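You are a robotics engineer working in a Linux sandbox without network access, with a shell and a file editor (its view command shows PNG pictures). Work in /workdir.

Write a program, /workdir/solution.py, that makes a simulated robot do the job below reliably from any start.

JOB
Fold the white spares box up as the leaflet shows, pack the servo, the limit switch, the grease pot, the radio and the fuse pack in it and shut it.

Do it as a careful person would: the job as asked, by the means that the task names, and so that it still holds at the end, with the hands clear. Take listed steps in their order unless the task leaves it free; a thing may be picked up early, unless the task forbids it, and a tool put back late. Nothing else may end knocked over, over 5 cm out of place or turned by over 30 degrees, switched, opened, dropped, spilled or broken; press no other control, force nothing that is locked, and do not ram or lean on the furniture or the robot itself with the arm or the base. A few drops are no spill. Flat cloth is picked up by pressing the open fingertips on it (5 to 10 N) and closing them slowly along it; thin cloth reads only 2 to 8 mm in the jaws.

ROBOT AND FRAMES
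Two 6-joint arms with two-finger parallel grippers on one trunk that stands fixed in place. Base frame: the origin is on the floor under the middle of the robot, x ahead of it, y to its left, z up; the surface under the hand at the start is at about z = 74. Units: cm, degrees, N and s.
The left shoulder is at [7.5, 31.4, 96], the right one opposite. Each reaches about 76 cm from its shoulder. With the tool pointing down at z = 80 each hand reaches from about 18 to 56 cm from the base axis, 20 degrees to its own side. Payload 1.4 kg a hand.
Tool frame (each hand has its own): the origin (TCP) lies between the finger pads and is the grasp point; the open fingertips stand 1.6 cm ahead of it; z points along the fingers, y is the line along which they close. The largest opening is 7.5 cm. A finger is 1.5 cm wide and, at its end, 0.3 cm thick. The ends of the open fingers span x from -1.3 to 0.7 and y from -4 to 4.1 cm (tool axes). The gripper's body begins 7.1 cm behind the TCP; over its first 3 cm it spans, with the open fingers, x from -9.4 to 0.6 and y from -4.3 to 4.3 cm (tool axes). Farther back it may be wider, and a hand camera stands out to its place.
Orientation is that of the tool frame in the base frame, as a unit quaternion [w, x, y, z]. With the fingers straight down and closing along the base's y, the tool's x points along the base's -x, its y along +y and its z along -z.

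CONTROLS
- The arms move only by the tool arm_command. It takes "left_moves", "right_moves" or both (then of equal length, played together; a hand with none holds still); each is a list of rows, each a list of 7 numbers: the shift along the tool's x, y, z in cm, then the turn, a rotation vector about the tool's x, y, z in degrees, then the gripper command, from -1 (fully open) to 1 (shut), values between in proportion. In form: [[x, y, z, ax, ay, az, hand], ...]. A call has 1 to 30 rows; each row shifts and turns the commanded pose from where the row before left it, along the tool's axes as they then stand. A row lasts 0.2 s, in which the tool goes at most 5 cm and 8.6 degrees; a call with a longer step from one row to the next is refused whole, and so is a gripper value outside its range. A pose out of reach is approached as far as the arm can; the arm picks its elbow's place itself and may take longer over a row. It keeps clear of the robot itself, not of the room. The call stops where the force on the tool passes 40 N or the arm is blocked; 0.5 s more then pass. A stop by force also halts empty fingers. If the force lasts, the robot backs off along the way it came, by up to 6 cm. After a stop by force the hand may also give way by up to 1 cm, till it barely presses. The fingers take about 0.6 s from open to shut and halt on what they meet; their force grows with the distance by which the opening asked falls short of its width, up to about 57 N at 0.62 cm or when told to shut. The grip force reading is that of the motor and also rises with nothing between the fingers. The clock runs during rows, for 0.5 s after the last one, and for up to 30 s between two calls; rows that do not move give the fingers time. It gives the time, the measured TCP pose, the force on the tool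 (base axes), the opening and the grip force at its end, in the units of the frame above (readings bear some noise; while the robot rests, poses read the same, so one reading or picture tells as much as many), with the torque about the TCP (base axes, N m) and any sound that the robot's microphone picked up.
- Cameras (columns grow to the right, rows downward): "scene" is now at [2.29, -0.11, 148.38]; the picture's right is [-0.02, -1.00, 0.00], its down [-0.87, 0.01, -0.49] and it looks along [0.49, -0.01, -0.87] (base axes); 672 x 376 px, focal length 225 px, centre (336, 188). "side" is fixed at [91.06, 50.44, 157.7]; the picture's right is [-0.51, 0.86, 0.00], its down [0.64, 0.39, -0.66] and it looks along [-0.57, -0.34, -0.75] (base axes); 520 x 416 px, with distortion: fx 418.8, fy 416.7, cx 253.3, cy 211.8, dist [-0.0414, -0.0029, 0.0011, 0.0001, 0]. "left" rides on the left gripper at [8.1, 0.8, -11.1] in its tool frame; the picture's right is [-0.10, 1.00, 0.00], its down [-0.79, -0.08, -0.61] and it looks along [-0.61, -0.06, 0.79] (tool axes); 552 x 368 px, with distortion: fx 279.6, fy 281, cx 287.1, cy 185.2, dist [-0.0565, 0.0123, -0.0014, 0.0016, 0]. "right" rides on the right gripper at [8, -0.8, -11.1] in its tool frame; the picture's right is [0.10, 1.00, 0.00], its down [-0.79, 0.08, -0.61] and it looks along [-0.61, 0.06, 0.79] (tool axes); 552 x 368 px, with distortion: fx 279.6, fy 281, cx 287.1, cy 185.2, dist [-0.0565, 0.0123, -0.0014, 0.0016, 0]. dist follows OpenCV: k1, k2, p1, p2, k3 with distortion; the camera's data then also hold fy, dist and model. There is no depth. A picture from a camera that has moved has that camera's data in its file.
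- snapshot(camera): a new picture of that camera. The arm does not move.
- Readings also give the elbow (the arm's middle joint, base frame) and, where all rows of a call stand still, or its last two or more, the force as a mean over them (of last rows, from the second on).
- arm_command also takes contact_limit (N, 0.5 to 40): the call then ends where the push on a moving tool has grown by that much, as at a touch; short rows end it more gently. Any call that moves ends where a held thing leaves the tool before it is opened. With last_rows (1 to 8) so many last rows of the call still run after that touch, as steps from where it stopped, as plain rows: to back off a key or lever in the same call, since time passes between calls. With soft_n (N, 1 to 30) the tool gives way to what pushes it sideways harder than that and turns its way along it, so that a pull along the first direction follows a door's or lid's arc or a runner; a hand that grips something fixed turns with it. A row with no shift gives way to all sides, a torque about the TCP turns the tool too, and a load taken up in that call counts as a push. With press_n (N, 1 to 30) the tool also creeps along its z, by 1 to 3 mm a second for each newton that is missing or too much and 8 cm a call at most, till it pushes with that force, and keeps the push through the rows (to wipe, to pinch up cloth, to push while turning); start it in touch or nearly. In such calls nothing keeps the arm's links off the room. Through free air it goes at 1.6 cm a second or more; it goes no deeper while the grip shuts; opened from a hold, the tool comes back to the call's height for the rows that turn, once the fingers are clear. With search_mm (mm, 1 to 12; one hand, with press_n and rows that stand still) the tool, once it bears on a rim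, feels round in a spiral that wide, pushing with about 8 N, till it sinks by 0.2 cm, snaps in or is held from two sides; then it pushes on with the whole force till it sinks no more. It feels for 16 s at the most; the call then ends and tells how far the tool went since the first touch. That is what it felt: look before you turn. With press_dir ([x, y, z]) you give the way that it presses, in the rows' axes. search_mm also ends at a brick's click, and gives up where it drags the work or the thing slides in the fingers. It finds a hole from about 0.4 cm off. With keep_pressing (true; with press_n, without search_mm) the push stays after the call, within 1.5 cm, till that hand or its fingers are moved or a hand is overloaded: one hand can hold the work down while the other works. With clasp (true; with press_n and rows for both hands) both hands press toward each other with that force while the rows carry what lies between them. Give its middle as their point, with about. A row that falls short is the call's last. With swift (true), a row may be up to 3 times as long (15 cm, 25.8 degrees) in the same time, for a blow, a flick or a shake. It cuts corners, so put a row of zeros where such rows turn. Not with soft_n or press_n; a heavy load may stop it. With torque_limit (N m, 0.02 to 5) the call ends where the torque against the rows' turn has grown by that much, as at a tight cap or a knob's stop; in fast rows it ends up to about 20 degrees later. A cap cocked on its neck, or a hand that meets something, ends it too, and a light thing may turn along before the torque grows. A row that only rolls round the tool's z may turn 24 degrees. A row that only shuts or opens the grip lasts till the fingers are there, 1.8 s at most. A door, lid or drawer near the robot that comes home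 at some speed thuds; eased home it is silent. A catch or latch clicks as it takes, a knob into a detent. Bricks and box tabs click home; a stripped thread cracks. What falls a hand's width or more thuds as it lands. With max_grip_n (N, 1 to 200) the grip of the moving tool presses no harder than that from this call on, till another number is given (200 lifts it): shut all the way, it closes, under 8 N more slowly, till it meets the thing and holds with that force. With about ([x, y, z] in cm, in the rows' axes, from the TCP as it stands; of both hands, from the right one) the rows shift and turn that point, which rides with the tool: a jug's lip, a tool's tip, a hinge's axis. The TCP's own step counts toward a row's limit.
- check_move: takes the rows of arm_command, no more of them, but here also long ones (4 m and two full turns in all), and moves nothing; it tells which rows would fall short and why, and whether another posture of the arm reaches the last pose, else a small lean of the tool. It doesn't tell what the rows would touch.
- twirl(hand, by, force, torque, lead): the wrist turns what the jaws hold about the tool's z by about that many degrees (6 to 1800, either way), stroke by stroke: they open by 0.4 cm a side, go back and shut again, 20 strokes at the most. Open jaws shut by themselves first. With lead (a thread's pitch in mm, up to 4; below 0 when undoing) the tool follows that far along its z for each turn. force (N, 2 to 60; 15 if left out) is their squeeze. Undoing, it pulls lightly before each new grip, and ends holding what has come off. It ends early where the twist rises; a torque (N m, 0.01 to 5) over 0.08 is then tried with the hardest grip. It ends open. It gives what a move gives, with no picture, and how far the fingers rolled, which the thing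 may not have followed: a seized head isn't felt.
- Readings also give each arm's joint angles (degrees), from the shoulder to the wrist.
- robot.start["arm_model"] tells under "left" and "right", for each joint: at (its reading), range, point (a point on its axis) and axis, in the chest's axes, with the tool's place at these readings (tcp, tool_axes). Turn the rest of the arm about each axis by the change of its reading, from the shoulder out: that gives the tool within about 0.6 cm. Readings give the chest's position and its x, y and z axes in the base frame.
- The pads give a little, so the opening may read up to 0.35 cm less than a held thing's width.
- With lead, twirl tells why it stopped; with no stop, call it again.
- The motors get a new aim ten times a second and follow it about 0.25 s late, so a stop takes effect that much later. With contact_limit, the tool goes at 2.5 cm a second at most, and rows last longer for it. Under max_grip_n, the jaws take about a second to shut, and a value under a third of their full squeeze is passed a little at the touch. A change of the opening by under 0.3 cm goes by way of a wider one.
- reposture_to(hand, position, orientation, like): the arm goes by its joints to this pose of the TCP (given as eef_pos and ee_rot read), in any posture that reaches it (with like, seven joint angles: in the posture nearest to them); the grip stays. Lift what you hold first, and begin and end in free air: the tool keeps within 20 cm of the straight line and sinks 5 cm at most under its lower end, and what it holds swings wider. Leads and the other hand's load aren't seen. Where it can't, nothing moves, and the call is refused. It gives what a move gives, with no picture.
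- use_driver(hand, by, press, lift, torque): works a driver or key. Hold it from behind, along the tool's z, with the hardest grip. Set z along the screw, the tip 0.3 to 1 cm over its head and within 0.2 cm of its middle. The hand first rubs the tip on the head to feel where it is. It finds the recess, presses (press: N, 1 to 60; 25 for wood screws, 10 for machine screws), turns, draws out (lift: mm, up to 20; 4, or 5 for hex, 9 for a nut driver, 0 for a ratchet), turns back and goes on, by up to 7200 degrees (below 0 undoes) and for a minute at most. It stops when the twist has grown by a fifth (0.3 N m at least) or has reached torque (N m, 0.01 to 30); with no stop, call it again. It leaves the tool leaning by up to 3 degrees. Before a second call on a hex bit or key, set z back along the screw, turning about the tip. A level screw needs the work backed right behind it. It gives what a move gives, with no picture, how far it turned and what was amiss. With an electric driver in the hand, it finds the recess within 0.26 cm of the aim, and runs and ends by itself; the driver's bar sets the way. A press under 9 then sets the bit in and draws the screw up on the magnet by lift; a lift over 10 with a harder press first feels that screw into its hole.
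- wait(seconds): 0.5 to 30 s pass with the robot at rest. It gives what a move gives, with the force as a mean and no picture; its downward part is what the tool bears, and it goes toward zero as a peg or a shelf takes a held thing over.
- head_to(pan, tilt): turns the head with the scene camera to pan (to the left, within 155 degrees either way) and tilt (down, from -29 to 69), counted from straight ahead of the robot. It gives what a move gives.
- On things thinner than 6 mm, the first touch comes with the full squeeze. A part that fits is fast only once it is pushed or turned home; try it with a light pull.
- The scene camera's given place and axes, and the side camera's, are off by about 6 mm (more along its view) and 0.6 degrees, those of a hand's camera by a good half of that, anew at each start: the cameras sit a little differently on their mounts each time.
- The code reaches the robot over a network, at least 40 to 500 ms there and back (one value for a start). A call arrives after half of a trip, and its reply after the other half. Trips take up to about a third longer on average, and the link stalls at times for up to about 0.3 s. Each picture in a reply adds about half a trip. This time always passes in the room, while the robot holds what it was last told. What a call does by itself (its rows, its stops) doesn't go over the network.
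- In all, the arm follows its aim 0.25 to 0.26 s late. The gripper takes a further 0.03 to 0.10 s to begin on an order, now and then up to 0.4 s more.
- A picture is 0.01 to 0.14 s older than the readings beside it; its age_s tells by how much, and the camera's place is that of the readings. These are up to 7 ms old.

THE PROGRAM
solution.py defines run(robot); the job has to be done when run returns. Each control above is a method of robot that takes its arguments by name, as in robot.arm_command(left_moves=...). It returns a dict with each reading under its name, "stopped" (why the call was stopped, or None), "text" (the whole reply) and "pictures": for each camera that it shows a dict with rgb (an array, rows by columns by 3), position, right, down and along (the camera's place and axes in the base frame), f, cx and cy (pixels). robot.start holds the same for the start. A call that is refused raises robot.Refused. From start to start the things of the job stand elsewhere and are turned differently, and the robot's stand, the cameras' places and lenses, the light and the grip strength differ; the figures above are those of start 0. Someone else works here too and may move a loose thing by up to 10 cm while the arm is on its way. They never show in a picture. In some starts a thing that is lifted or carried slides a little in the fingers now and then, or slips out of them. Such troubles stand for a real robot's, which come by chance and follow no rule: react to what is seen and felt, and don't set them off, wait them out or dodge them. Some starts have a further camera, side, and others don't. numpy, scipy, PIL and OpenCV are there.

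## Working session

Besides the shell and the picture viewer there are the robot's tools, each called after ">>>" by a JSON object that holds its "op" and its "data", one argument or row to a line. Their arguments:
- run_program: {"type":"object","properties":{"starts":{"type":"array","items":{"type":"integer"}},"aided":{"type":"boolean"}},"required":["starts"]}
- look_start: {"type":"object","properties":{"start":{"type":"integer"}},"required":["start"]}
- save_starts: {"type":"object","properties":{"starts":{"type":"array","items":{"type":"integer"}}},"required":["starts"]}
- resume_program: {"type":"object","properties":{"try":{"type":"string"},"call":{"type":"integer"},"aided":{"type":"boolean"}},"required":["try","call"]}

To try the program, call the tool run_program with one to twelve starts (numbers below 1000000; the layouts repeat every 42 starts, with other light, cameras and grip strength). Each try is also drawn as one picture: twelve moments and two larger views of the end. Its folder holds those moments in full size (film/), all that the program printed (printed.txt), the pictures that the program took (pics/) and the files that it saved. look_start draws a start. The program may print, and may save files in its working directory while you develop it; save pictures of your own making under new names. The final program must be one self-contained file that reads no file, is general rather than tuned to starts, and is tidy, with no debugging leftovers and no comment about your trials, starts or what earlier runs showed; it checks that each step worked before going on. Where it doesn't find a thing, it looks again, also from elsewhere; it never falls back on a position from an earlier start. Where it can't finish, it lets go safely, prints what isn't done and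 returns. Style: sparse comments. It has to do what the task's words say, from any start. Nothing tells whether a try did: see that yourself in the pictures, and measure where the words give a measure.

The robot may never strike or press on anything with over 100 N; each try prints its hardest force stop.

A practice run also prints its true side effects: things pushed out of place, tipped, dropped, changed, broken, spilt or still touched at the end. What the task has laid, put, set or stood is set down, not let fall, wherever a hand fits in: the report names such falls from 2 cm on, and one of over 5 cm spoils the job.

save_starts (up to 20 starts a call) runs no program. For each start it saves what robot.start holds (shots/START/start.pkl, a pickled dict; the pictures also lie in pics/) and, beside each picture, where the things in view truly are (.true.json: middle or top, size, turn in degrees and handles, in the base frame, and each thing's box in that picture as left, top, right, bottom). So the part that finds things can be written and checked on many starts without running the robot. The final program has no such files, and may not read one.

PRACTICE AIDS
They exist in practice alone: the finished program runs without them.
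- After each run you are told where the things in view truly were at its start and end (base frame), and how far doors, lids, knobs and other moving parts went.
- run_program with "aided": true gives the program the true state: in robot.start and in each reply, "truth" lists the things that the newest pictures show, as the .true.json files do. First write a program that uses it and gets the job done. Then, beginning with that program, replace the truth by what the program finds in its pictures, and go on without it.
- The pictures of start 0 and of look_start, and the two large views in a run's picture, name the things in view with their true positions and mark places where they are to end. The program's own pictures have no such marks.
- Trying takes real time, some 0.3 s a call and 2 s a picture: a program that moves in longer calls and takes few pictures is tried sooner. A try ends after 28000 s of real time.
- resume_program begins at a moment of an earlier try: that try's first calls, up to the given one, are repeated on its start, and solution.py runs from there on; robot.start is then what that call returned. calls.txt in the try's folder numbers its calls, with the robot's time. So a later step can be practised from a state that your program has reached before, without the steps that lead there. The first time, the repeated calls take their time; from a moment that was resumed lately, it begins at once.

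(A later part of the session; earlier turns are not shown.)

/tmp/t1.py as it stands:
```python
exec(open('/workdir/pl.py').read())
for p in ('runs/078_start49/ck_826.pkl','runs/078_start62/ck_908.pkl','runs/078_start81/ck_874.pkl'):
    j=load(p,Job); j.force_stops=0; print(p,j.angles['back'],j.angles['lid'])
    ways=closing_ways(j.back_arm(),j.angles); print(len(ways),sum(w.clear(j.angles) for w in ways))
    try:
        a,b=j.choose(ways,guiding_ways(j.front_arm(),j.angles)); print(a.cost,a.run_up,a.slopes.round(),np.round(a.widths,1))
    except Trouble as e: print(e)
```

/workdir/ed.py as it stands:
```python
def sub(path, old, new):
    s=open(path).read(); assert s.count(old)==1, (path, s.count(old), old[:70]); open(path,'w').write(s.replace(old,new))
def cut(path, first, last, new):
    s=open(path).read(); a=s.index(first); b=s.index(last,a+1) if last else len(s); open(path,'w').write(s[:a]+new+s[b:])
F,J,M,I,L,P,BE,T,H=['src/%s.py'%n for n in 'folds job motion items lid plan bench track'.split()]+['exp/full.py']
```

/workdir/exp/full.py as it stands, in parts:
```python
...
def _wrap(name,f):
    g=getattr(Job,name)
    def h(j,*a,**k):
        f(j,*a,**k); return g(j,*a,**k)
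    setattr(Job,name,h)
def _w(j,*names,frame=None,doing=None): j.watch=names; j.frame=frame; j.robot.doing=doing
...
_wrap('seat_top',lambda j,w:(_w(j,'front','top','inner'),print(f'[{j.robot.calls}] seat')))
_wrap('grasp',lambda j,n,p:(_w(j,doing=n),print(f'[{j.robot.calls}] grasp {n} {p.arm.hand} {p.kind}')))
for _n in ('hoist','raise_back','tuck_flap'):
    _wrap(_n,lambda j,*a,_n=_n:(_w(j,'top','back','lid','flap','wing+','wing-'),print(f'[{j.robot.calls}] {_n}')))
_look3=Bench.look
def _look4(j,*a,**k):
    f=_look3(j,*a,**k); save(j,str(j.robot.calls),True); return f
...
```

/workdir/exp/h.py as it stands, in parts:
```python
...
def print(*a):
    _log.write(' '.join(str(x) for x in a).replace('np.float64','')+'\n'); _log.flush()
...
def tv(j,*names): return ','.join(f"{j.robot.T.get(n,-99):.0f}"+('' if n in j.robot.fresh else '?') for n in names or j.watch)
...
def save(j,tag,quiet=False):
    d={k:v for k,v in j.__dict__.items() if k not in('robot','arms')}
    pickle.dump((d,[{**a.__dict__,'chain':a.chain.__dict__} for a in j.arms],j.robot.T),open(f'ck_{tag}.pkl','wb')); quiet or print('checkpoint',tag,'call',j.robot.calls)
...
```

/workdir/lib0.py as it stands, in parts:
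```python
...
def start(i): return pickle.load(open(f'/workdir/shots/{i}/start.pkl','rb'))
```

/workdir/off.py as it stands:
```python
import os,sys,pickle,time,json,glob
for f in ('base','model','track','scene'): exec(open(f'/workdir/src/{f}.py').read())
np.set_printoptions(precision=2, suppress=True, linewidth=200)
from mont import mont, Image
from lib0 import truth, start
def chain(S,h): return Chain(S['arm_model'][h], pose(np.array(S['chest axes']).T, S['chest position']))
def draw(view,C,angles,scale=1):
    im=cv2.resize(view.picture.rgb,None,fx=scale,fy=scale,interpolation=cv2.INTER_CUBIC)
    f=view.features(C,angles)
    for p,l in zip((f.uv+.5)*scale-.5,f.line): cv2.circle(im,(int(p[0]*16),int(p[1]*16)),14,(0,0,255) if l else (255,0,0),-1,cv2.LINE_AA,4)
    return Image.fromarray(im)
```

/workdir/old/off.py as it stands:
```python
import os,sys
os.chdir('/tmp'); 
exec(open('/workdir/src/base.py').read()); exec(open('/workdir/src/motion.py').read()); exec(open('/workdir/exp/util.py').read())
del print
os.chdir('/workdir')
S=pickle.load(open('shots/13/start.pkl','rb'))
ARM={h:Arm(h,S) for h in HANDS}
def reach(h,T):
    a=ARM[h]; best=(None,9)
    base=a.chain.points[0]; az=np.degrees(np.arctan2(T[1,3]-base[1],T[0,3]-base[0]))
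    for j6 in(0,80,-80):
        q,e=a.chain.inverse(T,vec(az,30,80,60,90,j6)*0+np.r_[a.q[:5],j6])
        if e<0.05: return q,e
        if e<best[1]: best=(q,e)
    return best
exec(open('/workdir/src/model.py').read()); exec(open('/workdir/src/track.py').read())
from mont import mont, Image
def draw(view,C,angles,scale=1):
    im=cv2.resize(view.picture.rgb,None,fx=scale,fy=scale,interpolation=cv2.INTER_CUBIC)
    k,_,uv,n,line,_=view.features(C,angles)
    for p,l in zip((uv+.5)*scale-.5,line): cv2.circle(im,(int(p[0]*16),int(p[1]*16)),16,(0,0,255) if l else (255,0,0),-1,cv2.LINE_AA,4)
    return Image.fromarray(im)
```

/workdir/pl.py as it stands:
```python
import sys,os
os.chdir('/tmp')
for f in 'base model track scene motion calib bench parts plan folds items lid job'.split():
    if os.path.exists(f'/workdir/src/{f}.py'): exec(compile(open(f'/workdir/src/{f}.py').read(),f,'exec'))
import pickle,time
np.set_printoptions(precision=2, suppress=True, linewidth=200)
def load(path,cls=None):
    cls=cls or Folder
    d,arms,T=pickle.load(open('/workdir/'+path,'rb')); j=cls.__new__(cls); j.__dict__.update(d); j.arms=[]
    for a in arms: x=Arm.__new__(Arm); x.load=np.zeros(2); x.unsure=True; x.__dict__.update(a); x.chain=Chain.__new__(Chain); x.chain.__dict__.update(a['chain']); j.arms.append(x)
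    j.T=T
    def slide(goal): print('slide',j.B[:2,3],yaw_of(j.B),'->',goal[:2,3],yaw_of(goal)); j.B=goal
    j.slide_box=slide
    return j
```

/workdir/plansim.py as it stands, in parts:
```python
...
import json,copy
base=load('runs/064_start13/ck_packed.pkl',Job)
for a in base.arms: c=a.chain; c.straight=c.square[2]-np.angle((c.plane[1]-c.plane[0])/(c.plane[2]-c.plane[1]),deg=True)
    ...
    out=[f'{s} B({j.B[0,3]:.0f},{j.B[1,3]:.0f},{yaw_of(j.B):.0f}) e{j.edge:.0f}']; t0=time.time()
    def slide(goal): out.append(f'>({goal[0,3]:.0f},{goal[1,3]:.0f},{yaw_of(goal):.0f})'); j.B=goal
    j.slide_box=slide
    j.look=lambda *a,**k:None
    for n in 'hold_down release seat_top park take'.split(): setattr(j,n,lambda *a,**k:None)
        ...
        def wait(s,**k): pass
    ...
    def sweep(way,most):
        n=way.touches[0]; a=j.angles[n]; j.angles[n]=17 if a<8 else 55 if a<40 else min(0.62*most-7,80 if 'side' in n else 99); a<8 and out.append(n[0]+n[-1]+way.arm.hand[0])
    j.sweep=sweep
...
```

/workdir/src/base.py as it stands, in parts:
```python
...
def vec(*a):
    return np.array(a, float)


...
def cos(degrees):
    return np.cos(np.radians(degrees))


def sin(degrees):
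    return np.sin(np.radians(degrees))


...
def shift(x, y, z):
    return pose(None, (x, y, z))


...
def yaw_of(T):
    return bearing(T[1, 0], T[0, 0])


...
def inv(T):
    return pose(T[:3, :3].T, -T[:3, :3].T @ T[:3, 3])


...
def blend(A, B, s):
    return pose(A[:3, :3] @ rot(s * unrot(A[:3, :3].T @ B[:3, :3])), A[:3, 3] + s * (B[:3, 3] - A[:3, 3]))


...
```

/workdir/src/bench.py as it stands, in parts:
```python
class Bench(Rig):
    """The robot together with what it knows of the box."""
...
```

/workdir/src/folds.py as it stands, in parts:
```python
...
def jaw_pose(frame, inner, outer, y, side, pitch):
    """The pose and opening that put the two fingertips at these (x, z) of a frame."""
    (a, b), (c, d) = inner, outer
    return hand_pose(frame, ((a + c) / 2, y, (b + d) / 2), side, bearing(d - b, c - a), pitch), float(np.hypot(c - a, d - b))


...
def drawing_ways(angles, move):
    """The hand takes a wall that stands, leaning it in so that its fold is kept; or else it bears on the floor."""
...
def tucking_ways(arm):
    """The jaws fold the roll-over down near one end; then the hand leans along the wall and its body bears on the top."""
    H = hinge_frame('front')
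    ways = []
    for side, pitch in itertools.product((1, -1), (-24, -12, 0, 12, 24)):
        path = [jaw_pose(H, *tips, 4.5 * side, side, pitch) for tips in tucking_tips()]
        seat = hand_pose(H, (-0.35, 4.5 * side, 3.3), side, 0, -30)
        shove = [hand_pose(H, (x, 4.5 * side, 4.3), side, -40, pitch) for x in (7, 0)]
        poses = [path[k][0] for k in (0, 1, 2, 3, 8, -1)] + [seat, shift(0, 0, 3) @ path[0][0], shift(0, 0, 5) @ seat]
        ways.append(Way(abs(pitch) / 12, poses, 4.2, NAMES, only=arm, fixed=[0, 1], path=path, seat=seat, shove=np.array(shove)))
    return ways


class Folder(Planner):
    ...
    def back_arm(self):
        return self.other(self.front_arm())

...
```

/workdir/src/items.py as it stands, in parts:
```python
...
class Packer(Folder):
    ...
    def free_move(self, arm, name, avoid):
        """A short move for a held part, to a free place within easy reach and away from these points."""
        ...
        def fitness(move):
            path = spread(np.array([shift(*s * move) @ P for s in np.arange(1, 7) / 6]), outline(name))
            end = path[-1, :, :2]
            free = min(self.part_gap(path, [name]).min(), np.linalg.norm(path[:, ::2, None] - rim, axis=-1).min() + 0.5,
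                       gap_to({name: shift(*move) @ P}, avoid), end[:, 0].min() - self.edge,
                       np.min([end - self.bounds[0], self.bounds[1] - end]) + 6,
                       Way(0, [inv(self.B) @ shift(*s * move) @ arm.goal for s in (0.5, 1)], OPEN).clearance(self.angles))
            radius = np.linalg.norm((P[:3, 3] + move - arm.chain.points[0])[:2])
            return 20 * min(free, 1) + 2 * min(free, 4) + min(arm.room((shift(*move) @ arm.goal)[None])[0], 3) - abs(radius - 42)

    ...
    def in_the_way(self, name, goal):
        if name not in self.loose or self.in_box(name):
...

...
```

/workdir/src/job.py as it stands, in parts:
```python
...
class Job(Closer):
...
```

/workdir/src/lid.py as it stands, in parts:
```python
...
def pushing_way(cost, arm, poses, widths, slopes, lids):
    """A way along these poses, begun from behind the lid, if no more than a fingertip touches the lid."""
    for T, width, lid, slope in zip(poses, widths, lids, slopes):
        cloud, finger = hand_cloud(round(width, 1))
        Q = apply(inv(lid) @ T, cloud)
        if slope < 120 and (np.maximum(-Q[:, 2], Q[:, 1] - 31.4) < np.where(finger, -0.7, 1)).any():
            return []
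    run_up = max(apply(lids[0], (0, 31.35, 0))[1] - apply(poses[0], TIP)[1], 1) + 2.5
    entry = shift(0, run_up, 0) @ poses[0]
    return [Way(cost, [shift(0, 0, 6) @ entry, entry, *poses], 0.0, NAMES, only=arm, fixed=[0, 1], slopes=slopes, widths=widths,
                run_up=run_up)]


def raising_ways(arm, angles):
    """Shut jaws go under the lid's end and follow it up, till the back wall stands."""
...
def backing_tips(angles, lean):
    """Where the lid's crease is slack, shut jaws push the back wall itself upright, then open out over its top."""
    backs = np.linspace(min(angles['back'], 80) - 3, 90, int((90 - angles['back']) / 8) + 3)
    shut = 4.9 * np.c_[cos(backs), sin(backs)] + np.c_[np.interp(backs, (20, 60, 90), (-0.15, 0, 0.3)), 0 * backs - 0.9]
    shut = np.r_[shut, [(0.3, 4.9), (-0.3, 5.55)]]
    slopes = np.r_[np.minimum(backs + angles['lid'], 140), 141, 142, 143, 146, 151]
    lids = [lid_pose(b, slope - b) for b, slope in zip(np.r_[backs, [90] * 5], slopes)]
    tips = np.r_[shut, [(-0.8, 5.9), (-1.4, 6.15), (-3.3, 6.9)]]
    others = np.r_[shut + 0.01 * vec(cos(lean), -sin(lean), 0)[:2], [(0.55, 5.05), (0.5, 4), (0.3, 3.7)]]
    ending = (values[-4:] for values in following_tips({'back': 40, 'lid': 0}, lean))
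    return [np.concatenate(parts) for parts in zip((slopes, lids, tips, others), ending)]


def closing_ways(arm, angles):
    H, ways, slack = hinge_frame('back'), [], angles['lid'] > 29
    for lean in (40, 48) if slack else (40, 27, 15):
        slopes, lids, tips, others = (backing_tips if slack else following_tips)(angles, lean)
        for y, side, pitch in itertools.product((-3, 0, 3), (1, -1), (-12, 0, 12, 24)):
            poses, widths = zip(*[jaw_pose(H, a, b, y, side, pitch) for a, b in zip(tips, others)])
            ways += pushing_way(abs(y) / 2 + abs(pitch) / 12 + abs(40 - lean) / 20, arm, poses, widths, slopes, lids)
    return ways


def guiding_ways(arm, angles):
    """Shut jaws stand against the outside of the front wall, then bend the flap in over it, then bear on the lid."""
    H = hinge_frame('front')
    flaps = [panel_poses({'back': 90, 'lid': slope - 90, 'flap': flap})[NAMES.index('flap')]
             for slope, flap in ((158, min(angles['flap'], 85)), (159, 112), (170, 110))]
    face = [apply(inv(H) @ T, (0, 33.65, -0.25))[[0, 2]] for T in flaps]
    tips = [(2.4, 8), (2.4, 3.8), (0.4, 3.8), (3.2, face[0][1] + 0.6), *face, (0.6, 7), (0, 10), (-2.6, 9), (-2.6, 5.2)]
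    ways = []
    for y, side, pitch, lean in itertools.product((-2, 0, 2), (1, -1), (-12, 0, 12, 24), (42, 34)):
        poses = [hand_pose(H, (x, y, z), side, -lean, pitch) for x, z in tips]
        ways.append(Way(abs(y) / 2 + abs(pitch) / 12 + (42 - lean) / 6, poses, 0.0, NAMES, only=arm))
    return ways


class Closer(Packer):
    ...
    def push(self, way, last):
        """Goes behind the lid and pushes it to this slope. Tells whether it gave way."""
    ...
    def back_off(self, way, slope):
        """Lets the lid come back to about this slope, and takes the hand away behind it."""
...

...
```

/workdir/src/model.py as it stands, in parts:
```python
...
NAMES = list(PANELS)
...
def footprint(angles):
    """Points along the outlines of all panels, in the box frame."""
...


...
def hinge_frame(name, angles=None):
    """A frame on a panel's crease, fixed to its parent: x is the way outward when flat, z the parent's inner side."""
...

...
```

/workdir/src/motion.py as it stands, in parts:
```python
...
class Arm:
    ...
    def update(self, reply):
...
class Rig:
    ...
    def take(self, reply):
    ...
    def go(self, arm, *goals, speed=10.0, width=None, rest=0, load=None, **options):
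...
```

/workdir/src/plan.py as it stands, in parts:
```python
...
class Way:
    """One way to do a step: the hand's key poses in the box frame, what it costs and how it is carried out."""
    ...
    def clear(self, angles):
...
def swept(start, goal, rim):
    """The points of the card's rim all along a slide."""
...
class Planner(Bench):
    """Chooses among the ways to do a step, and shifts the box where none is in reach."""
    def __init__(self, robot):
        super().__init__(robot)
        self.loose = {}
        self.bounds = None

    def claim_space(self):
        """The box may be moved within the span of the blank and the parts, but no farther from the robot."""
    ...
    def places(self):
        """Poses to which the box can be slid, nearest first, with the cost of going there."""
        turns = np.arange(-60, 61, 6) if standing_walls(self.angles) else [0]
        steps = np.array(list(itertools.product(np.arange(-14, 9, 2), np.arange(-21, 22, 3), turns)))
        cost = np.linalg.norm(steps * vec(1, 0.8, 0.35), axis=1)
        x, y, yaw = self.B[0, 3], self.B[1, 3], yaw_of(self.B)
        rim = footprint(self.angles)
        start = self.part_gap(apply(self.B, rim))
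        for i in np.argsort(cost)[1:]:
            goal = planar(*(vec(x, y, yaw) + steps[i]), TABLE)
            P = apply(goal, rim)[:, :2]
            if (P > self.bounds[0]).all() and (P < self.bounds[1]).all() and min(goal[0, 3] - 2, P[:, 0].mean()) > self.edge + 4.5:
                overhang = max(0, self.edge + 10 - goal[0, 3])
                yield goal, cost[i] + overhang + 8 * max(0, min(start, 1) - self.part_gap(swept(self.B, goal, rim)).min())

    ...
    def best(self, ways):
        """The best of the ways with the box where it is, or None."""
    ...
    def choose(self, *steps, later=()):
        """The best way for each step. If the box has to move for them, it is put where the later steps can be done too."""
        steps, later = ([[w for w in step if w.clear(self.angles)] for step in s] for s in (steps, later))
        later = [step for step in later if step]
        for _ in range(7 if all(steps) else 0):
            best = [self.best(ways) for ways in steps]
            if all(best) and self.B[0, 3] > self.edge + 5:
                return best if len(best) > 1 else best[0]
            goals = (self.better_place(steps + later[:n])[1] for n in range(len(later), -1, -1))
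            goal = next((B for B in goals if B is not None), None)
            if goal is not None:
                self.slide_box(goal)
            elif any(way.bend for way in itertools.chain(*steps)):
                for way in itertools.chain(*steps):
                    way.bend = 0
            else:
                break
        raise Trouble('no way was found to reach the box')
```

```bash
cd /workdir && python3 - <<'E'
from ed import *
cut(L,'def closing_ways(arm, angles):','def guiding_ways(arm, angles):','''def closing_ways(arm, angles):
    H, ways = hinge_frame('back'), []
    for path, leans in ((backing_tips, (40, 48)), (following_tips, (40, 27, 15)))[int(angles['lid'] < 30):]:
        for lean in leans:
            slopes, lids, tips, others = path(angles, lean)
            for y, side, pitch in itertools.product((-3, 0, 3), (1, -1), (-12, 0, 12, 24)):
                poses, widths = zip(*[jaw_pose(H, a, b, y, side, pitch) for a, b in zip(tips, others)])
                ways += pushing_way(abs(y) / 2 + abs(pitch) / 12 + abs(40 - lean) / 20, arm, poses, widths, slopes, lids)
        if ways:
            break
    return ways


''')
E
timeout 300 python3 /tmp/t1.py; python3 - <<'E'
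exec(open('/workdir/pl.py').read())
j=load('runs/078_start49/ck_826.pkl',Job)
for a in ({'back':54,'lid':47},{'back':48,'lid':40},{'back':45,'lid':35},{'back':60,'lid':55}):
    w=closing_ways(j.back_arm(),{**j.angles,**a}); print(a,len(w),len(w[0].slopes),sorted({round(x.cost,1) for x in w}))
E
```

```text
runs/078_start49/ck_826.pkl 54.48945351616767 47.307841019266355
18 18
0.4 3.5 [ 99. 105. 112. 118. 124. 131. 137. 141. 142. 143. 146. 151. 158. 164. 170. 178.] [0.  0.  0.  0.  0.  0.  0.  0.  0.  1.6 2.9 4.8 6.9 6.8 6.7 6.6]
runs/078_start62/ck_908.pkl 18.11505157694748 36.97882257900708
66 66
0.0 3.5 [ 53.  59.  65.  71.  76.  82.  88.  94. 100. 106. 111. 117. 123. 129. 135. 141. 146. 152. 158. 164. 170. 178.] [0.  0.  0.  0.  0.  0.  0.  1.  2.4 3.8 5.3 6.7 6.9 6.9 6.9 6.9 6.9 6.9 6.9 6.8 6.7 6.6]
runs/078_start81/ck_874.pkl 21.657133852427307 32.93604400450099
66 66
0.65 3.5 [ 53.  58.  64.  70.  76.  82.  88.  94.  99. 105. 111. 117. 123. 129. 135. 140. 146. 152. 158. 164. 170. 178.] [0.  0.  0.  0.  0.  0.  0.  0.9 2.3 3.8 5.2 6.7 6.9 6.9 6.9 6.9 6.9 6.9 6.9 6.8 6.7 6.6]
{'back': 54, 'lid': 47} 18 16 [0.4, 1.0, 1.4, 1.9, 2.5, 2.9]
{'back': 48, 'lid': 40} 18 17 [0.4, 1.4, 1.9, 2.4, 2.9, 3.9]
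{'back': 45, 'lid': 35} 66 18 [0.0, 0.7, 1.0, 1.2, 1.5, 1.6, 2.0, 2.1, 2.2, 2.5, 2.6, 2.8, 3.1, 3.2, 3.5, 3.8, 4.2, 4.8]
{'back': 60, 'lid': 55} 72 12 [0.0, 0.7, 1.0, 1.2, 1.5, 1.6, 2.0, 2.1, 2.2, 2.5, 2.6, 2.8, 3.1, 3.2, 3.5, 3.8, 4.2, 4.8]
```

```bash
cd /workdir && python3 - <<'E'
from ed import *
sub(L,"(np.maximum(-Q[:, 2], Q[:, 1] - 31.4) < np.where(finger, -0.7, 1)).any():","(np.maximum(-Q[:, 2], np.abs(Q[:, 1] - 22.7) - 8.7) < np.where(finger, -0.7, 1)).any():")
sub(L,"(backing_tips, (40, 48))","(backing_tips, (40, 48, 56))")
sub(L,"""    others = np.r_[shut + 0.01 * vec(cos(lean), -sin(lean), 0)[:2], [(0.55, 5.05), (0.5, 4), (0.3, 3.7)]]
""","""    leans = np.linspace(lean, 38, len(shut))
    others = np.r_[shut + 0.01 * np.c_[cos(leans), -sin(leans)], [(0.55, 5.05), (0.5, 4), (0.3, 3.7)]]
""")
E
python3 - <<'E'
exec(open('/workdir/pl.py').read())
j=load('runs/078_start49/ck_826.pkl',Job)
for a in ({'back':54,'lid':47},{'back':48,'lid':40},{'back':45,'lid':35},{'back':60,'lid':55},{'back':35,'lid':32},{'back':23,'lid':68},{'back':41,'lid':3},{'back':26,'lid':25}):
    j.angles.update(a); w=closing_ways(j.back_arm(),j.angles); b=j.best([x for x in w if x.clear(j.angles)]); print(a,len(w),w[0].widths[-7].__round__(1),b and (b.cost,b.run_up))
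for a in ({'back':10,'lid':0},{'back':5,'lid':9}):
    j.angles.update(a); print(len(raising_ways(j.back_arm(),j.angles)))
E
```

```text
{'back': 54, 'lid': 47} 66 1.6 (0.0, 3.5)
{'back': 48, 'lid': 40} 42 1.6 (0.4, np.float64(4.1939664438511475))
{'back': 45, 'lid': 35} 18 1.6 (0.8, np.float64(6.587587146990106))
{'back': 60, 'lid': 55} 72 1.6 (0.0, 3.5)
{'back': 35, 'lid': 32} 66 6.9 (1.0, 3.5)
{'back': 23, 'lid': 68} 42 1.6 (0.4, 3.5)
{'back': 41, 'lid': 3} 66 6.9 (1.0, 3.5)
{'back': 26, 'lid': 25} 66 6.9 (1.0, 3.5)
12
15
```

```bash
cd /workdir && python3 - <<'E'
s=open('plansim.py').read()
s=s.replace("j.slide_box=slide\n","""Folder.slide_box=lambda j,g:slide(g); del j.slide_box; j.force_stops=0
    def shift_part(name,goal=None):
        picks=j.picks(name,False); arm=picks[0].arm; arm.goal=j.loose[name]@picks[0].grip
        avoid=swept(j.B,goal,footprint(j.angles)).reshape(-1,3); m=j.free_move(arm,name,avoid); p=j.loose[name][:2,3]
        j.loose[name]=shift(*m)@j.loose[name]; out.append(f'[{name[:3]} {p[0]:.0f},{p[1]:.0f}+{m[0]:.0f},{m[1]:.0f}]')
    j.shift_part=shift_part
""").replace("a=j.angles[n]; j.angles[n]=17","a=j.angles[n]; way.roll=30; j.angles[n]=17")
s=s.replace("out.append(f'>({goal[0,3]:.0f},{goal[1,3]:.0f},{yaw_of(goal):.0f})'); j.B=goal","out.append(f'>({goal[0,3]:.0f},{goal[1,3]:.0f},{yaw_of(goal):.0f})'+('' if j.best([w for w in drawing_ways(j.angles,inv(j.B)@goal) if w.clear(j.angles)]) else '½' if j.best([w for w in drawing_ways(j.angles,inv(j.B)@blend(j.B,goal,0.3)) if w.clear(j.angles)]) else 'NOWAY')+''.join('!PUSH'+n[:3] for n in j.loose if j.in_the_way(n,goal))); j.B=goal")
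open('plansim.py','w').write(s)
E
export OMP_NUM_THREADS=1; (timeout 1500 python3 plansim.py 19 $(seq 0 2 41) > /tmp/ps_a.txt 2>&1 &) ; (timeout 1500 python3 plansim.py 24 $(seq 1 2 41) > /tmp/ps_b.txt 2>&1 &) ; sleep 100; cat /tmp/ps_a.txt /tmp/ps_b.txt
```

```text
19 B(47,10,-1) e28 s-l >(47,10,5) s+l be-l [lim 58,-14+-9,-8] [fus 32,42+8,14] >(47,6,11) fe-r >(45,6,11) be+l [gre 36,-11+6,-5] >(39,6,-13) fe+r rll [ser 36,-19+0,-2] [gre 42,-17+2,-1] >(35,4,-13) lift tuck w+l w-l fpl hoist raise 42s
0 B(38,10,18) e22 s+l s-l be+l fe-r >(40,10,12) be-l >(36,4,6) fe+r rlr lift >(34,1,0) tuck w+l w-l fpl hoist raise 12s
24 B(46,6,-25) e26 s+r s-r be-l >(44,3,-25) fe+r >(40,6,-19) be+l >(48,3,5) fe-r rlr [ser 33,-18+4,-7] >(36,3,-7) lift tuck w+l w-l fpl hoist raise 54s
1 B(42,4,-12) e22 s+l s-l be-l be+l fe+r >(44,1,0) fe-r rlr lift >(40,-2,-12) tuck w+l w-l fpl hoist raise 11s
3 B(43,-4,-15) e28 s+r s-r be-l fe+r >(43,-4,-3) fe-r >(39,-0,3) be+l rlr lift >(37,-4,-3) tuck w+l w-l fpl hoist raise 23s
```

```bash
cd /workdir && python3 - <<'E'
s=open('exp/full.py').read()
s=s.replace("_look3=Bench.look\n","""class Abort(Exception): pass
_tuck=Job.tuck_flap
def _tuck2(j,push,guide):
    print('NOTE path','B' if len(push.widths)>8 and 1.4<push.widths[-7]<1.8 else 'A','cost',round(push.cost,1))
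    if not SABOTAGE or j.__dict__.get('sabotaged') or int(abs(j.robot.start['left_eef_pos'][1])*100+0.5)%3==0: return _tuck(j,push,guide)
    j.sabotaged=True; go=j.go; last=j.B@push.poses[-1]
    def go2(arm,*goals,**k):
        if arm is push.arm and len(goals)==1 and isinstance(goals[0],tuple) and np.allclose(goals[0][0],last): raise Abort()
        return go(arm,*goals,**k)
    j.go=go2
    try: _tuck(j,push,guide)
    except Abort:
        print('NOTE sabotage',tv(j)); j.take(j.robot.wait(seconds=12)); poses=j.B@guide.poses
        go(guide.arm,poses[3],speed=6); j.back_off(push,80); go(guide.arm,poses[0],speed=8)
    del j.go
Job.tuck_flap=_tuck2
SABOTAGE=True
_look3=Bench.look
""")
s=s.replace("_w(j,'top','back','lid','flap','wing+','wing-')","_w(j,'top','back','lid','flap','wing+','wing-','back ear+','back ear-',frame=hinge_frame('back') if _n=='tuck_flap' else None)")
s=s.replace("_wrap('grasp',","_wrap('shift_part',lambda j,n,g=None:print(f'NOTE shift {n[:5]}'))\n_wrap('grasp',")
open('exp/full.py','w').write(s)
E
cat lk.py | head -30; sleep 200; cat /tmp/ps_a.txt /tmp/ps_b.txt
```

```text
exec(open('/workdir/off.py').read())
for f in ('motion','calib','bench'): exec(open(f'/workdir/src/{f}.py').read())
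def load(path):
    d=pickle.load(open(path,'rb')); vs=[]
    for p,doubt in d['views']:
        P=Picture.__new__(Picture); P.balls=[]; P.__dict__.update(p); vs.append(View(P,doubt))
    j=Bench.__new__(Bench); j.B=d['B']; j.angles=d['angles']; return j,vs,d
def crop(view,B,im,scale):
    if view.picture.rgb.shape[1]!=672: return im.rotate(180)
    c=view.picture.project(apply(B,(0,6,0)))*scale; return im.crop((int(c[0]-138*scale),int(c[1]-92*scale),int(c[0]+138*scale),int(c[1]+92*scale))).resize((552,368))
def show(paths,out='/workdir/v/a.png',cols=4,scale=0.7,raw=False):
    ims=[];lab=[]
    for p in paths:
        j,vs,d=load(p); fit=j.interpret(vs,d['changed'],d['slide'])
        for v,C in zip(vs,fit.cameras):
            s=2 if v.picture.rgb.shape[1]==672 else 1
            ims.append(crop(v,fit.B,draw(v,inv(fit.B)@(C if not raw else shift(0,0,-500)),fit.angles,s),s)); lab.append(p[-7:-4])
    mont(ims,cols,out,labels=lab,scale=scale)

def table(paths):
    for p in paths:
        j,vs,d=load(p); t=time.time(); fit=j.interpret(vs,d['changed'],d['slide']); T=d['T']
        print(p[-22:],'B %.1f %.1f %.1f'%(fit.B[0,3],fit.B[1,3],yaw_of(fit.B)),T.get('box',[[0,0],0])[0][:2],T.get('box',[0,0])[1],' '.join(f"{n}={a:.0f}/{T.get(n,-99):.0f}"+(f'~{fit.spread[n]:.1f}s{fit.share(family(n),12):.2f}' if n in d['changed'] else '') for n,a in fit.angles.items() if abs(a)>2 or abs(T.get(n,0))>2),'share %.2f %.1fs'%(fit.share(),time.time()-t))
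if __name__=='__main__':
    if sys.argv[1]=='-t': table(sys.argv[2:])
    else: show(sys.argv[1:],cols=2 if len(sys.argv)<5 else 4,scale=1 if len(sys.argv)<5 else 0.7)
19 B(47,10,-1) e28 s-l >(47,10,5) s+l be-l [lim 58,-14+-9,-8] [fus 32,42+8,14] >(47,6,11) fe-r >(45,6,11) be+l [gre 36,-11+6,-5] >(39,6,-13) fe+r rll [ser 36,-19+0,-2] [gre 42,-17+2,-1] >(35,4,-13) lift tuck w+l w-l fpl hoist raise 42s
0 B(38,10,18) e22 s+l s-l be+l fe-r >(40,10,12) be-l >(36,4,6) fe+r rlr lift >(34,1,0) tuck w+l w-l fpl hoist raise 12s
2 B(51,4,2) e32 s-l >(45,1,-10) s+r be-l >(43,-2,-16) fe+r >(45,-2,-4) fe-r [rad 36,37+8,14] >(43,-2,14) be+l rlr lift >(41,-8,-10) tuck w+l w-l fpl hoist raise 57s
4 B(46,12,-12) e32 s-l >(42,12,-12) s+l be-l be+l [ser 38,-13+-1,-4] [gre 45,-14+2,-3] [rad 40,51+-4,1] >(46,9,18) fe-r >(40,9,-18) fe+r rll >(40,6,0) lift >(40,3,-18) tuck w+l w-l fpl hoist >(42,3,0) raise 49s
6 B(48,-5,1) e32 s-r >(46,-5,-5) s+r be-l fe-r fe+r >(42,1,7) be+l rlr lift >(42,-2,-17) tuck w-l >(42,-2,1) w+l fpl hoist raise 27s
8 B(38,-1,8) e23 s+r s-l be+l be-r fe-r fe+r rlr lift >(36,-4,2) tuck w+l w-l fpl hoist raise 14s
10 B(43,5,14) e28 s+l s-l be+l be-r fe-r >(39,5,8) fe+r rlr lift >(37,2,-10) tuck w+l w-l fpl hoist raise 20s
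12 B(49,-12,-6) e27 s-r >(45,-12,-6) s+r be-r fe-r fe+r [ser 37,-36+-2,-3] [lim 48,-39+-2,-3] [rad 33,25+9,8] >(41,-18,24) be+r rlr lift >(37,-18,12) tuck w+l fpl >(39,-18,6) w-l hoist raise 31s
14 B(44,0,29) e28 s+l s-l be-r fe-r >(42,0,17) be+l >(40,0,11) fe+r rlr lift >(36,-3,-1) tuck w+l w-l fpl hoist raise 19s
16 B(46,-14,-5) e28 s+r s-r be-r fe-r fe+r >(42,-16,25) be+r rlr lift >(38,-20,7) tuck w+l w-l fpl >(38,-16,7) hoist raise 22s
18 B(50,0,2) e26 s-r >(44,3,2) s+l be-l be+l fe-r >(42,0,-4) fe+r rlr lift >(40,0,-16) tuck w+l w-l fpl hoist >(38,-3,-10) raise 14s
24 B(46,6,-25) e26 s+r s-r be-l >(44,3,-25) fe+r >(40,6,-19) be+l >(48,3,5) fe-r rlr [ser 33,-18+4,-7] >(36,3,-7) lift tuck w+l w-l fpl hoist raise 54s
1 B(42,4,-12) e22 s+l s-l be-l be+l fe+r >(44,1,0) fe-r rlr lift >(40,-2,-12) tuck w+l w-l fpl hoist raise 11s
3 B(43,-4,-15) e28 s+r s-r be-l fe+r >(43,-4,-3) fe-r >(39,-0,3) be+l rlr lift >(37,-4,-3) tuck w+l w-l fpl hoist raise 23s
5 B(39,-7,-17) e22 s+r s-r be-l fe+r >(39,-7,-5) fe-r >(37,-7,7) be+l rlr lift tuck w+l w-l fpl hoist raise 28s
7 B(46,3,23) e28 s+l s-l be+l be-r fe-r >(40,0,11) fe+r rlr lift >(38,-3,-7) tuck w+l w-l fpl hoist raise 24s
9 B(49,7,33) e32 s+l s-l be+l be-r fe-r >(39,4,15) fe+r rlr lift >(41,-2,-15) tuck w-l >(41,-2,3) w+l fpl hoist raise 34s
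11 B(51,6,16) e38 s-l >(49,9,28) s+l be+l fe-r >(51,3,22) be-r TROUBLE no way was found to reach the box 23s
13 B(42,2,18) e22 s+l s-l be+l be-r fe-r >(40,-2,12) fe+r rlr lift >(36,-4,0) tuck w+l w-l fpl hoist raise 18s
15 B(53,6,12) e32 s-l >(47,9,12) s+l be-l be+l fe-r >(39,9,-18) fe+r rll [ser 39,-23+8,-3] [gre 40,-15+12,0] >(41,-3,-18) lift tuck w-l >(41,-3,0) w+l fpl hoist raise 31s
17 B(36,8,25) e22 s+l s-l be+l fe-r >(34,5,13) fe+r >(36,5,1) be-l rlr lift >(36,2,-5) tuck w+l w-l fpl hoist raise 15s
19 B(47,10,-1) e28 s-l >(47,10,5) s+l be-l [lim 58,-14+-9,-8] [fus 32,42+8,14] >(47,6,11) fe-r >(45,6,11) be+l [gre 36,-11+6,-5] >(39,6,-13) fe+r rll [ser 36,-19+0,-2] [gre 42,-17+2,-1] >(35,4,-13) lift tuck w+l w-l fpl hoist raise 44s
```

```bash
cd /workdir && sed -i 's/self.bounds\[1\] - end\]) + 6,/self.bounds[1] - end]) + 5,/' src/items.py && python3 - <<'E'
from PIL import Image
import os
ims=[]
for s in (11,34,19,12):
    ims.append(Image.open(f'shots/{s}/pics/000_scene.png').convert('RGB'))
W=Image.new('RGB',(1344,752))
for i,im in enumerate(ims): W.paste(im,((i%2)*672,(i//2)*376))
W.save('v/a.png')
E
sed -n '/^def table_edge/,/^$/p' src/scene.py
```

```text
def table_edge(picture, B):
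    """How far ahead of the robot the table begins."""
    image, seen = picture.from_above(XS, YS, TABLE)
    blank = blank_mask(B, XS, YS)
    ring = cv2.dilate(blank, np.ones((17, 17))) > cv2.dilate(blank, np.ones((7, 7)))
    colour = np.median(image[ring & seen & (XS > B[0, 3] - 5)[:, None]], axis=0)
    level = image.sum(2) / colour.sum()
    tint = np.abs(image / (image.sum(2, keepdims=True) + 1) - colour / colour.sum()).max(2)
    table = (tint < 0.025) & (level > 0.65) & (level < 1.25)
    usable = seen & (cv2.dilate(blank, np.ones((5, 5))) == 0) & (np.abs(YS - B[1, 3]) < 35)
    share = (table & usable).sum(1) / np.maximum(usable.sum(1), 1)
    rise = [share[i:i + 6].mean() - share[i - 6:i].mean() if 6 <= i and XS[i] < B[0, 3] else -1 for i in range(len(XS))]
    return float(XS[np.argmax(rise)])
```

View /workdir/v/a.png

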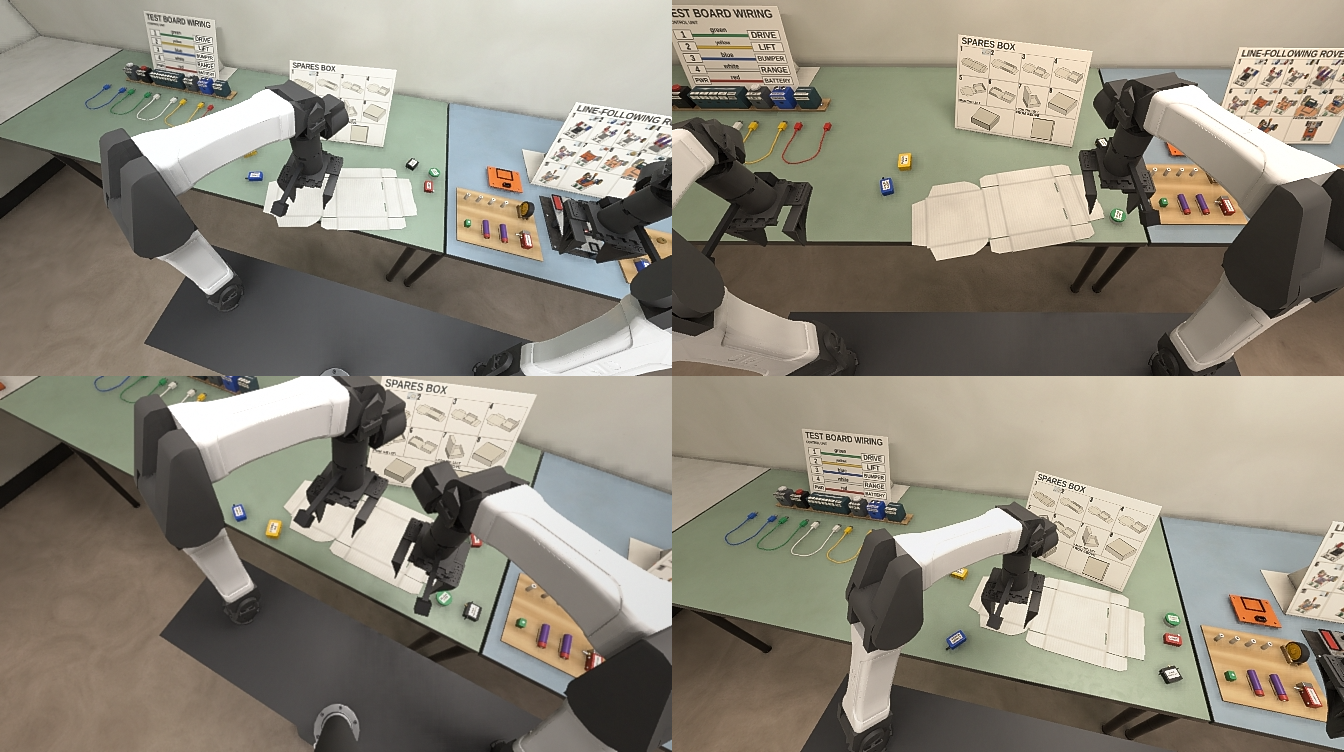

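```bash
cd /workdir && grep -h "==== DONE" runs/078_start42/log.txt runs/078_start73/log.txt; sleep 120; tail -n +12 /tmp/ps_a.txt; tail -n +12 /tmp/ps_b.txt
```

```text
==== DONE 1 find the blank and the parts 45 21:05 cpu 17
==== DONE 2 fold up the side walls 212 21:12 cpu 31
==== DONE 3 fold in the ears 313 21:20 cpu 42
==== DONE 4 fold up the front wall and tuck it in 445 21:28 cpu 49
==== DONE 5 fold up the wings and the flap 718 21:43 cpu 65
==== DONE 6 pack the parts 830 21:48 cpu 81
==== DONE 7 raise the back wall 887 21:53 cpu 85
==== DONE 8 shut the lid 923 21:56 cpu 88
==== DONE 1 find the blank and the parts 45 21:04 cpu 15
==== DONE 2 fold up the side walls 150 21:08 cpu 22
==== DONE 3 fold in the ears 281 21:19 cpu 57
==== DONE 4 fold up the front wall and tuck it in 450 21:30 cpu 75
==== DONE 5 fold up the wings and the flap 661 21:42 cpu 88
==== DONE 6 pack the parts 785 21:49 cpu 109
==== DONE 7 raise the back wall 843 21:54 cpu 113
==== DONE 8 shut the lid 875 21:56 cpu 116
20 B(42,-7,32) e28 s+l s-r be-r fe-r >(40,-7,26) fe+r >(38,-1,20) be+l rlr lift >(36,-13,14) tuck w+l fpl >(40,-13,8) w-l hoist raise 19s
22 B(38,5,-4) e22 s+l s-l be-l be+l fe+r [lim 44,-19+4,-7] >(38,2,8) fe-r rlr lift >(34,-1,2) tuck w+l w-l fpl hoist raise 12s
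24 B(46,6,-25) e26 s+r s-r be-l >(44,3,-25) fe+r >(40,6,-19) be+l >(48,3,5) fe-r rlr [ser 33,-18+4,-7] >(36,3,-7) lift tuck w+l w-l fpl hoist raise 62s
26 B(43,-4,-7) e23 s+r s-r be-l fe-r fe+r >(39,2,-13) be+l rlr lift tuck w+l w-l fpl hoist >(39,-1,-7) raise 16s
28 B(40,-4,-10) e28 s+r s-r be-l fe+r >(40,-4,-4) fe-r >(38,-1,-4) be+l rlr lift tuck w+l w-l fpl hoist raise 20s
30 B(33,10,13) e19 s+l s-l be+l fe-r fe+r >(37,6,7) be-l rlr lift >(35,4,-5) tuck w+l w-l fpl hoist raise 14s
21 B(41,3,9) e22 s+l s-l be+l be-r fe-r fe+r rlr lift >(37,-0,-3) tuck w+l w-l fpl hoist raise 10s
23 B(46,2,17) e28 s+l s-l be-r fe-r >(44,2,17) be+l >(40,-1,11) fe+r rlr lift >(38,-4,-7) tuck w+l w-l fpl hoist raise 21s
25 B(36,10,-14) e21 s+l s-l be-l be+l fe+r [lim 39,-18+8,-3] [rad 27,40+8,14] >(42,4,10) fe-r rlr lift >(36,4,-8) tuck w+l w-l fpl hoist raise 16s
27 B(46,5,-11) e32 s-l >(42,8,-5) s+l be-l be+l >(42,5,-17) fe+r >(42,2,1) fe-r rlr lift >(42,-1,-23) tuck w-l >(44,-1,7) w+l fpl hoist raise 18s
29 B(41,9,15) e22 s+l s-l be-l be+l fe-r >(37,3,15) fe+r rlr lift >(37,3,-9) tuck w+l w-l fpl hoist raise 14s
31 B(47,15,36) e33 s+l s-l be+l fe-r >(45,18,24) be-l [ser 48,-12+1,-4] [gre 38,-16+3,-3] >(41,6,-24) fe+r rll >(41,6,6) lift >(41,3,-18) tuck w+l w-l >(41,3,0) fpl hoist raise 48s
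33 B(50,19,-179) e32 s+l >(46,19,-167) s-l be+l fe-l fe+l >(42,22,-179) be-l rll lift >(40,22,-173) tuck w+r w-r >(40,19,-173) fpr >(40,16,-173) hoist raise 27s
```

```bash
cd /workdir && pkill -f plansim; cat > /tmp/t2.py <<'E'
import sys
src=open('/workdir/plansim.py').read()
src=src.replace("base=load(","""import inspect
code=open('/workdir/src/plan.py').read()
code=code.replace('min(goal[0, 3] - 2, P[:, 0].mean()) > self.edge + 4.5','min(goal[0, 3], P[:, 0].mean()) > self.edge + 3.5').replace('self.edge + 5:','self.edge + 2:')
ns=dict(globals()); exec(code,ns); Planner.places=ns['Planner'].places; Planner.choose=ns['Planner'].choose
base=load(""")
exec(src)
E
export OMP_NUM_THREADS=1; (timeout 200 python3 /tmp/t2.py 11 &  timeout 200 python3 /tmp/t2.py 34; wait)
```

```text
34 B(49,-8,11) e38 s-r >(49,-2,11) >(47,-2,17) s+l be-r fe-r >(45,1,17) be+l >(43,-2,5) fe+r rlr lift >(41,-5,-13) tuck w-l >(47,-8,5) w+l fpl hoist raise 29s
11 B(51,6,16) e38 s-l >(49,9,28) s+l be+l fe-r >(51,3,22) be-r >(43,-0,4) fe+r rlr lift >(43,-3,-20) tuck >(45,-3,-20) fpl >(51,-3,10) w-l w+l hoist raise 37s
```

```bash
cd /workdir && python3 - <<'E'
from ed import *
sub(P,"        self.bounds = None\n","        self.bounds = None\n        self.inset = 6.5  # how far the middle of the floor stays from the table's edge\n")
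sub(P,"""            if (P > self.bounds[0]).all() and (P < self.bounds[1]).all() and min(goal[0, 3] - 2, P[:, 0].mean()) > self.edge + 4.5:
""","""            supported = goal[0, 3] > self.edge + self.inset and P[:, 0].mean() > self.edge + 4.5
            if supported and (P > self.bounds[0]).all() and (P < self.bounds[1]).all():
""")
sub(P,"self.B[0, 3] > self.edge + 5:","self.B[0, 3] > self.edge + self.inset - 1.5:")
sub(P,"""            elif any(way.bend for way""","""            elif self.inset > 4:
                self.inset = 4
            elif any(way.bend for way""")
sub(P,"for _ in range(7 if all(steps) else 0):","for _ in range(8 if all(steps) else 0):")
sub(F,"""        ways.append(Way(abs(pitch) / 12, poses, 4.2, NAMES, only=arm, fixed=[0, 1], path=path, seat=seat, shove=np.array(shove)))""",
"""        ways.append(Way(abs(pitch) / 12, poses, 4.2, NAMES, vec(0, -8.85, 0), only=arm, fixed=[0, 1], path=path, seat=seat,
                        shove=np.array(shove)))""")
E
sed -i 's/j.force_stops=0$/j.force_stops=0; j.inset=6.5/' plansim.py; export OMP_NUM_THREADS=1; (timeout 280 python3 plansim.py 11 27 &  timeout 280 python3 plansim.py 34 31; wait)
```

```text
34 B(49,-8,11) e38 s-r >(49,-2,11) >(47,-2,17) s+l be-r fe-r >(45,1,17) be+l >(45,-2,5) fe+r rlr lift TROUBLE no way was found to reach the box 22s
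11 B(51,6,16) e38 s-l >(49,9,28) s+l be+l fe-r >(51,3,22) be-r >(43,3,-14) fe+r >(45,-0,4) rlr lift [rad 48,48+-4,7] >(45,18,-20) tuck w-l >(53,6,16) w+l fpl >(51,3,16) hoist raise 47s
27 B(46,5,-11) e32 s-l >(42,8,-5) s+l be-l be+l >(42,5,-17) fe+r >(42,2,1) fe-r rlr lift >(42,-1,-23) tuck w-l >(44,-1,7) w+l fpl hoist raise 16s
31 B(47,15,36) e33 s+l s-l be+l fe-r >(45,18,24) be-l [ser 48,-12+-2,-3] [gre 38,-16+0,-2] >(41,6,-24) fe+r rll [ser 46,-16+4,-1] >(41,6,6) lift >(41,3,-18) tuck w+l w-l >(41,3,0) fpl hoist raise 47s
```

```bash
cd /workdir && sed -i 's/NAMES, vec(0, -8.85, 0), only=arm/NAMES, vec(0, -4, 0), only=arm/' src/folds.py; export OMP_NUM_THREADS=1; (timeout 280 python3 plansim.py 11 &  timeout 280 python3 plansim.py 34; wait); ./b2 exp/full.py; python3 -c "import ast;ast.parse(open('solution.py').read())"; wc -l solution.py
```

```text
34 B(49,-8,11) e38 s-r >(49,-2,11) >(47,-2,17) s+l be-r fe-r >(45,1,17) be+l >(45,-2,5) fe+r rlr lift >(43,-5,-19) tuck fpl >(51,-5,11) w-l w+l hoist raise 29s
11 B(51,6,16) e38 s-l >(49,9,28) s+l be+l fe-r >(51,3,22) be-r >(43,3,-14) fe+r >(45,-0,4) rlr lift [rad 48,48+-4,7] >(45,18,-20) tuck w-l >(53,6,16) w+l fpl >(51,3,16) hoist raise 47s
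2435 solution.py
```

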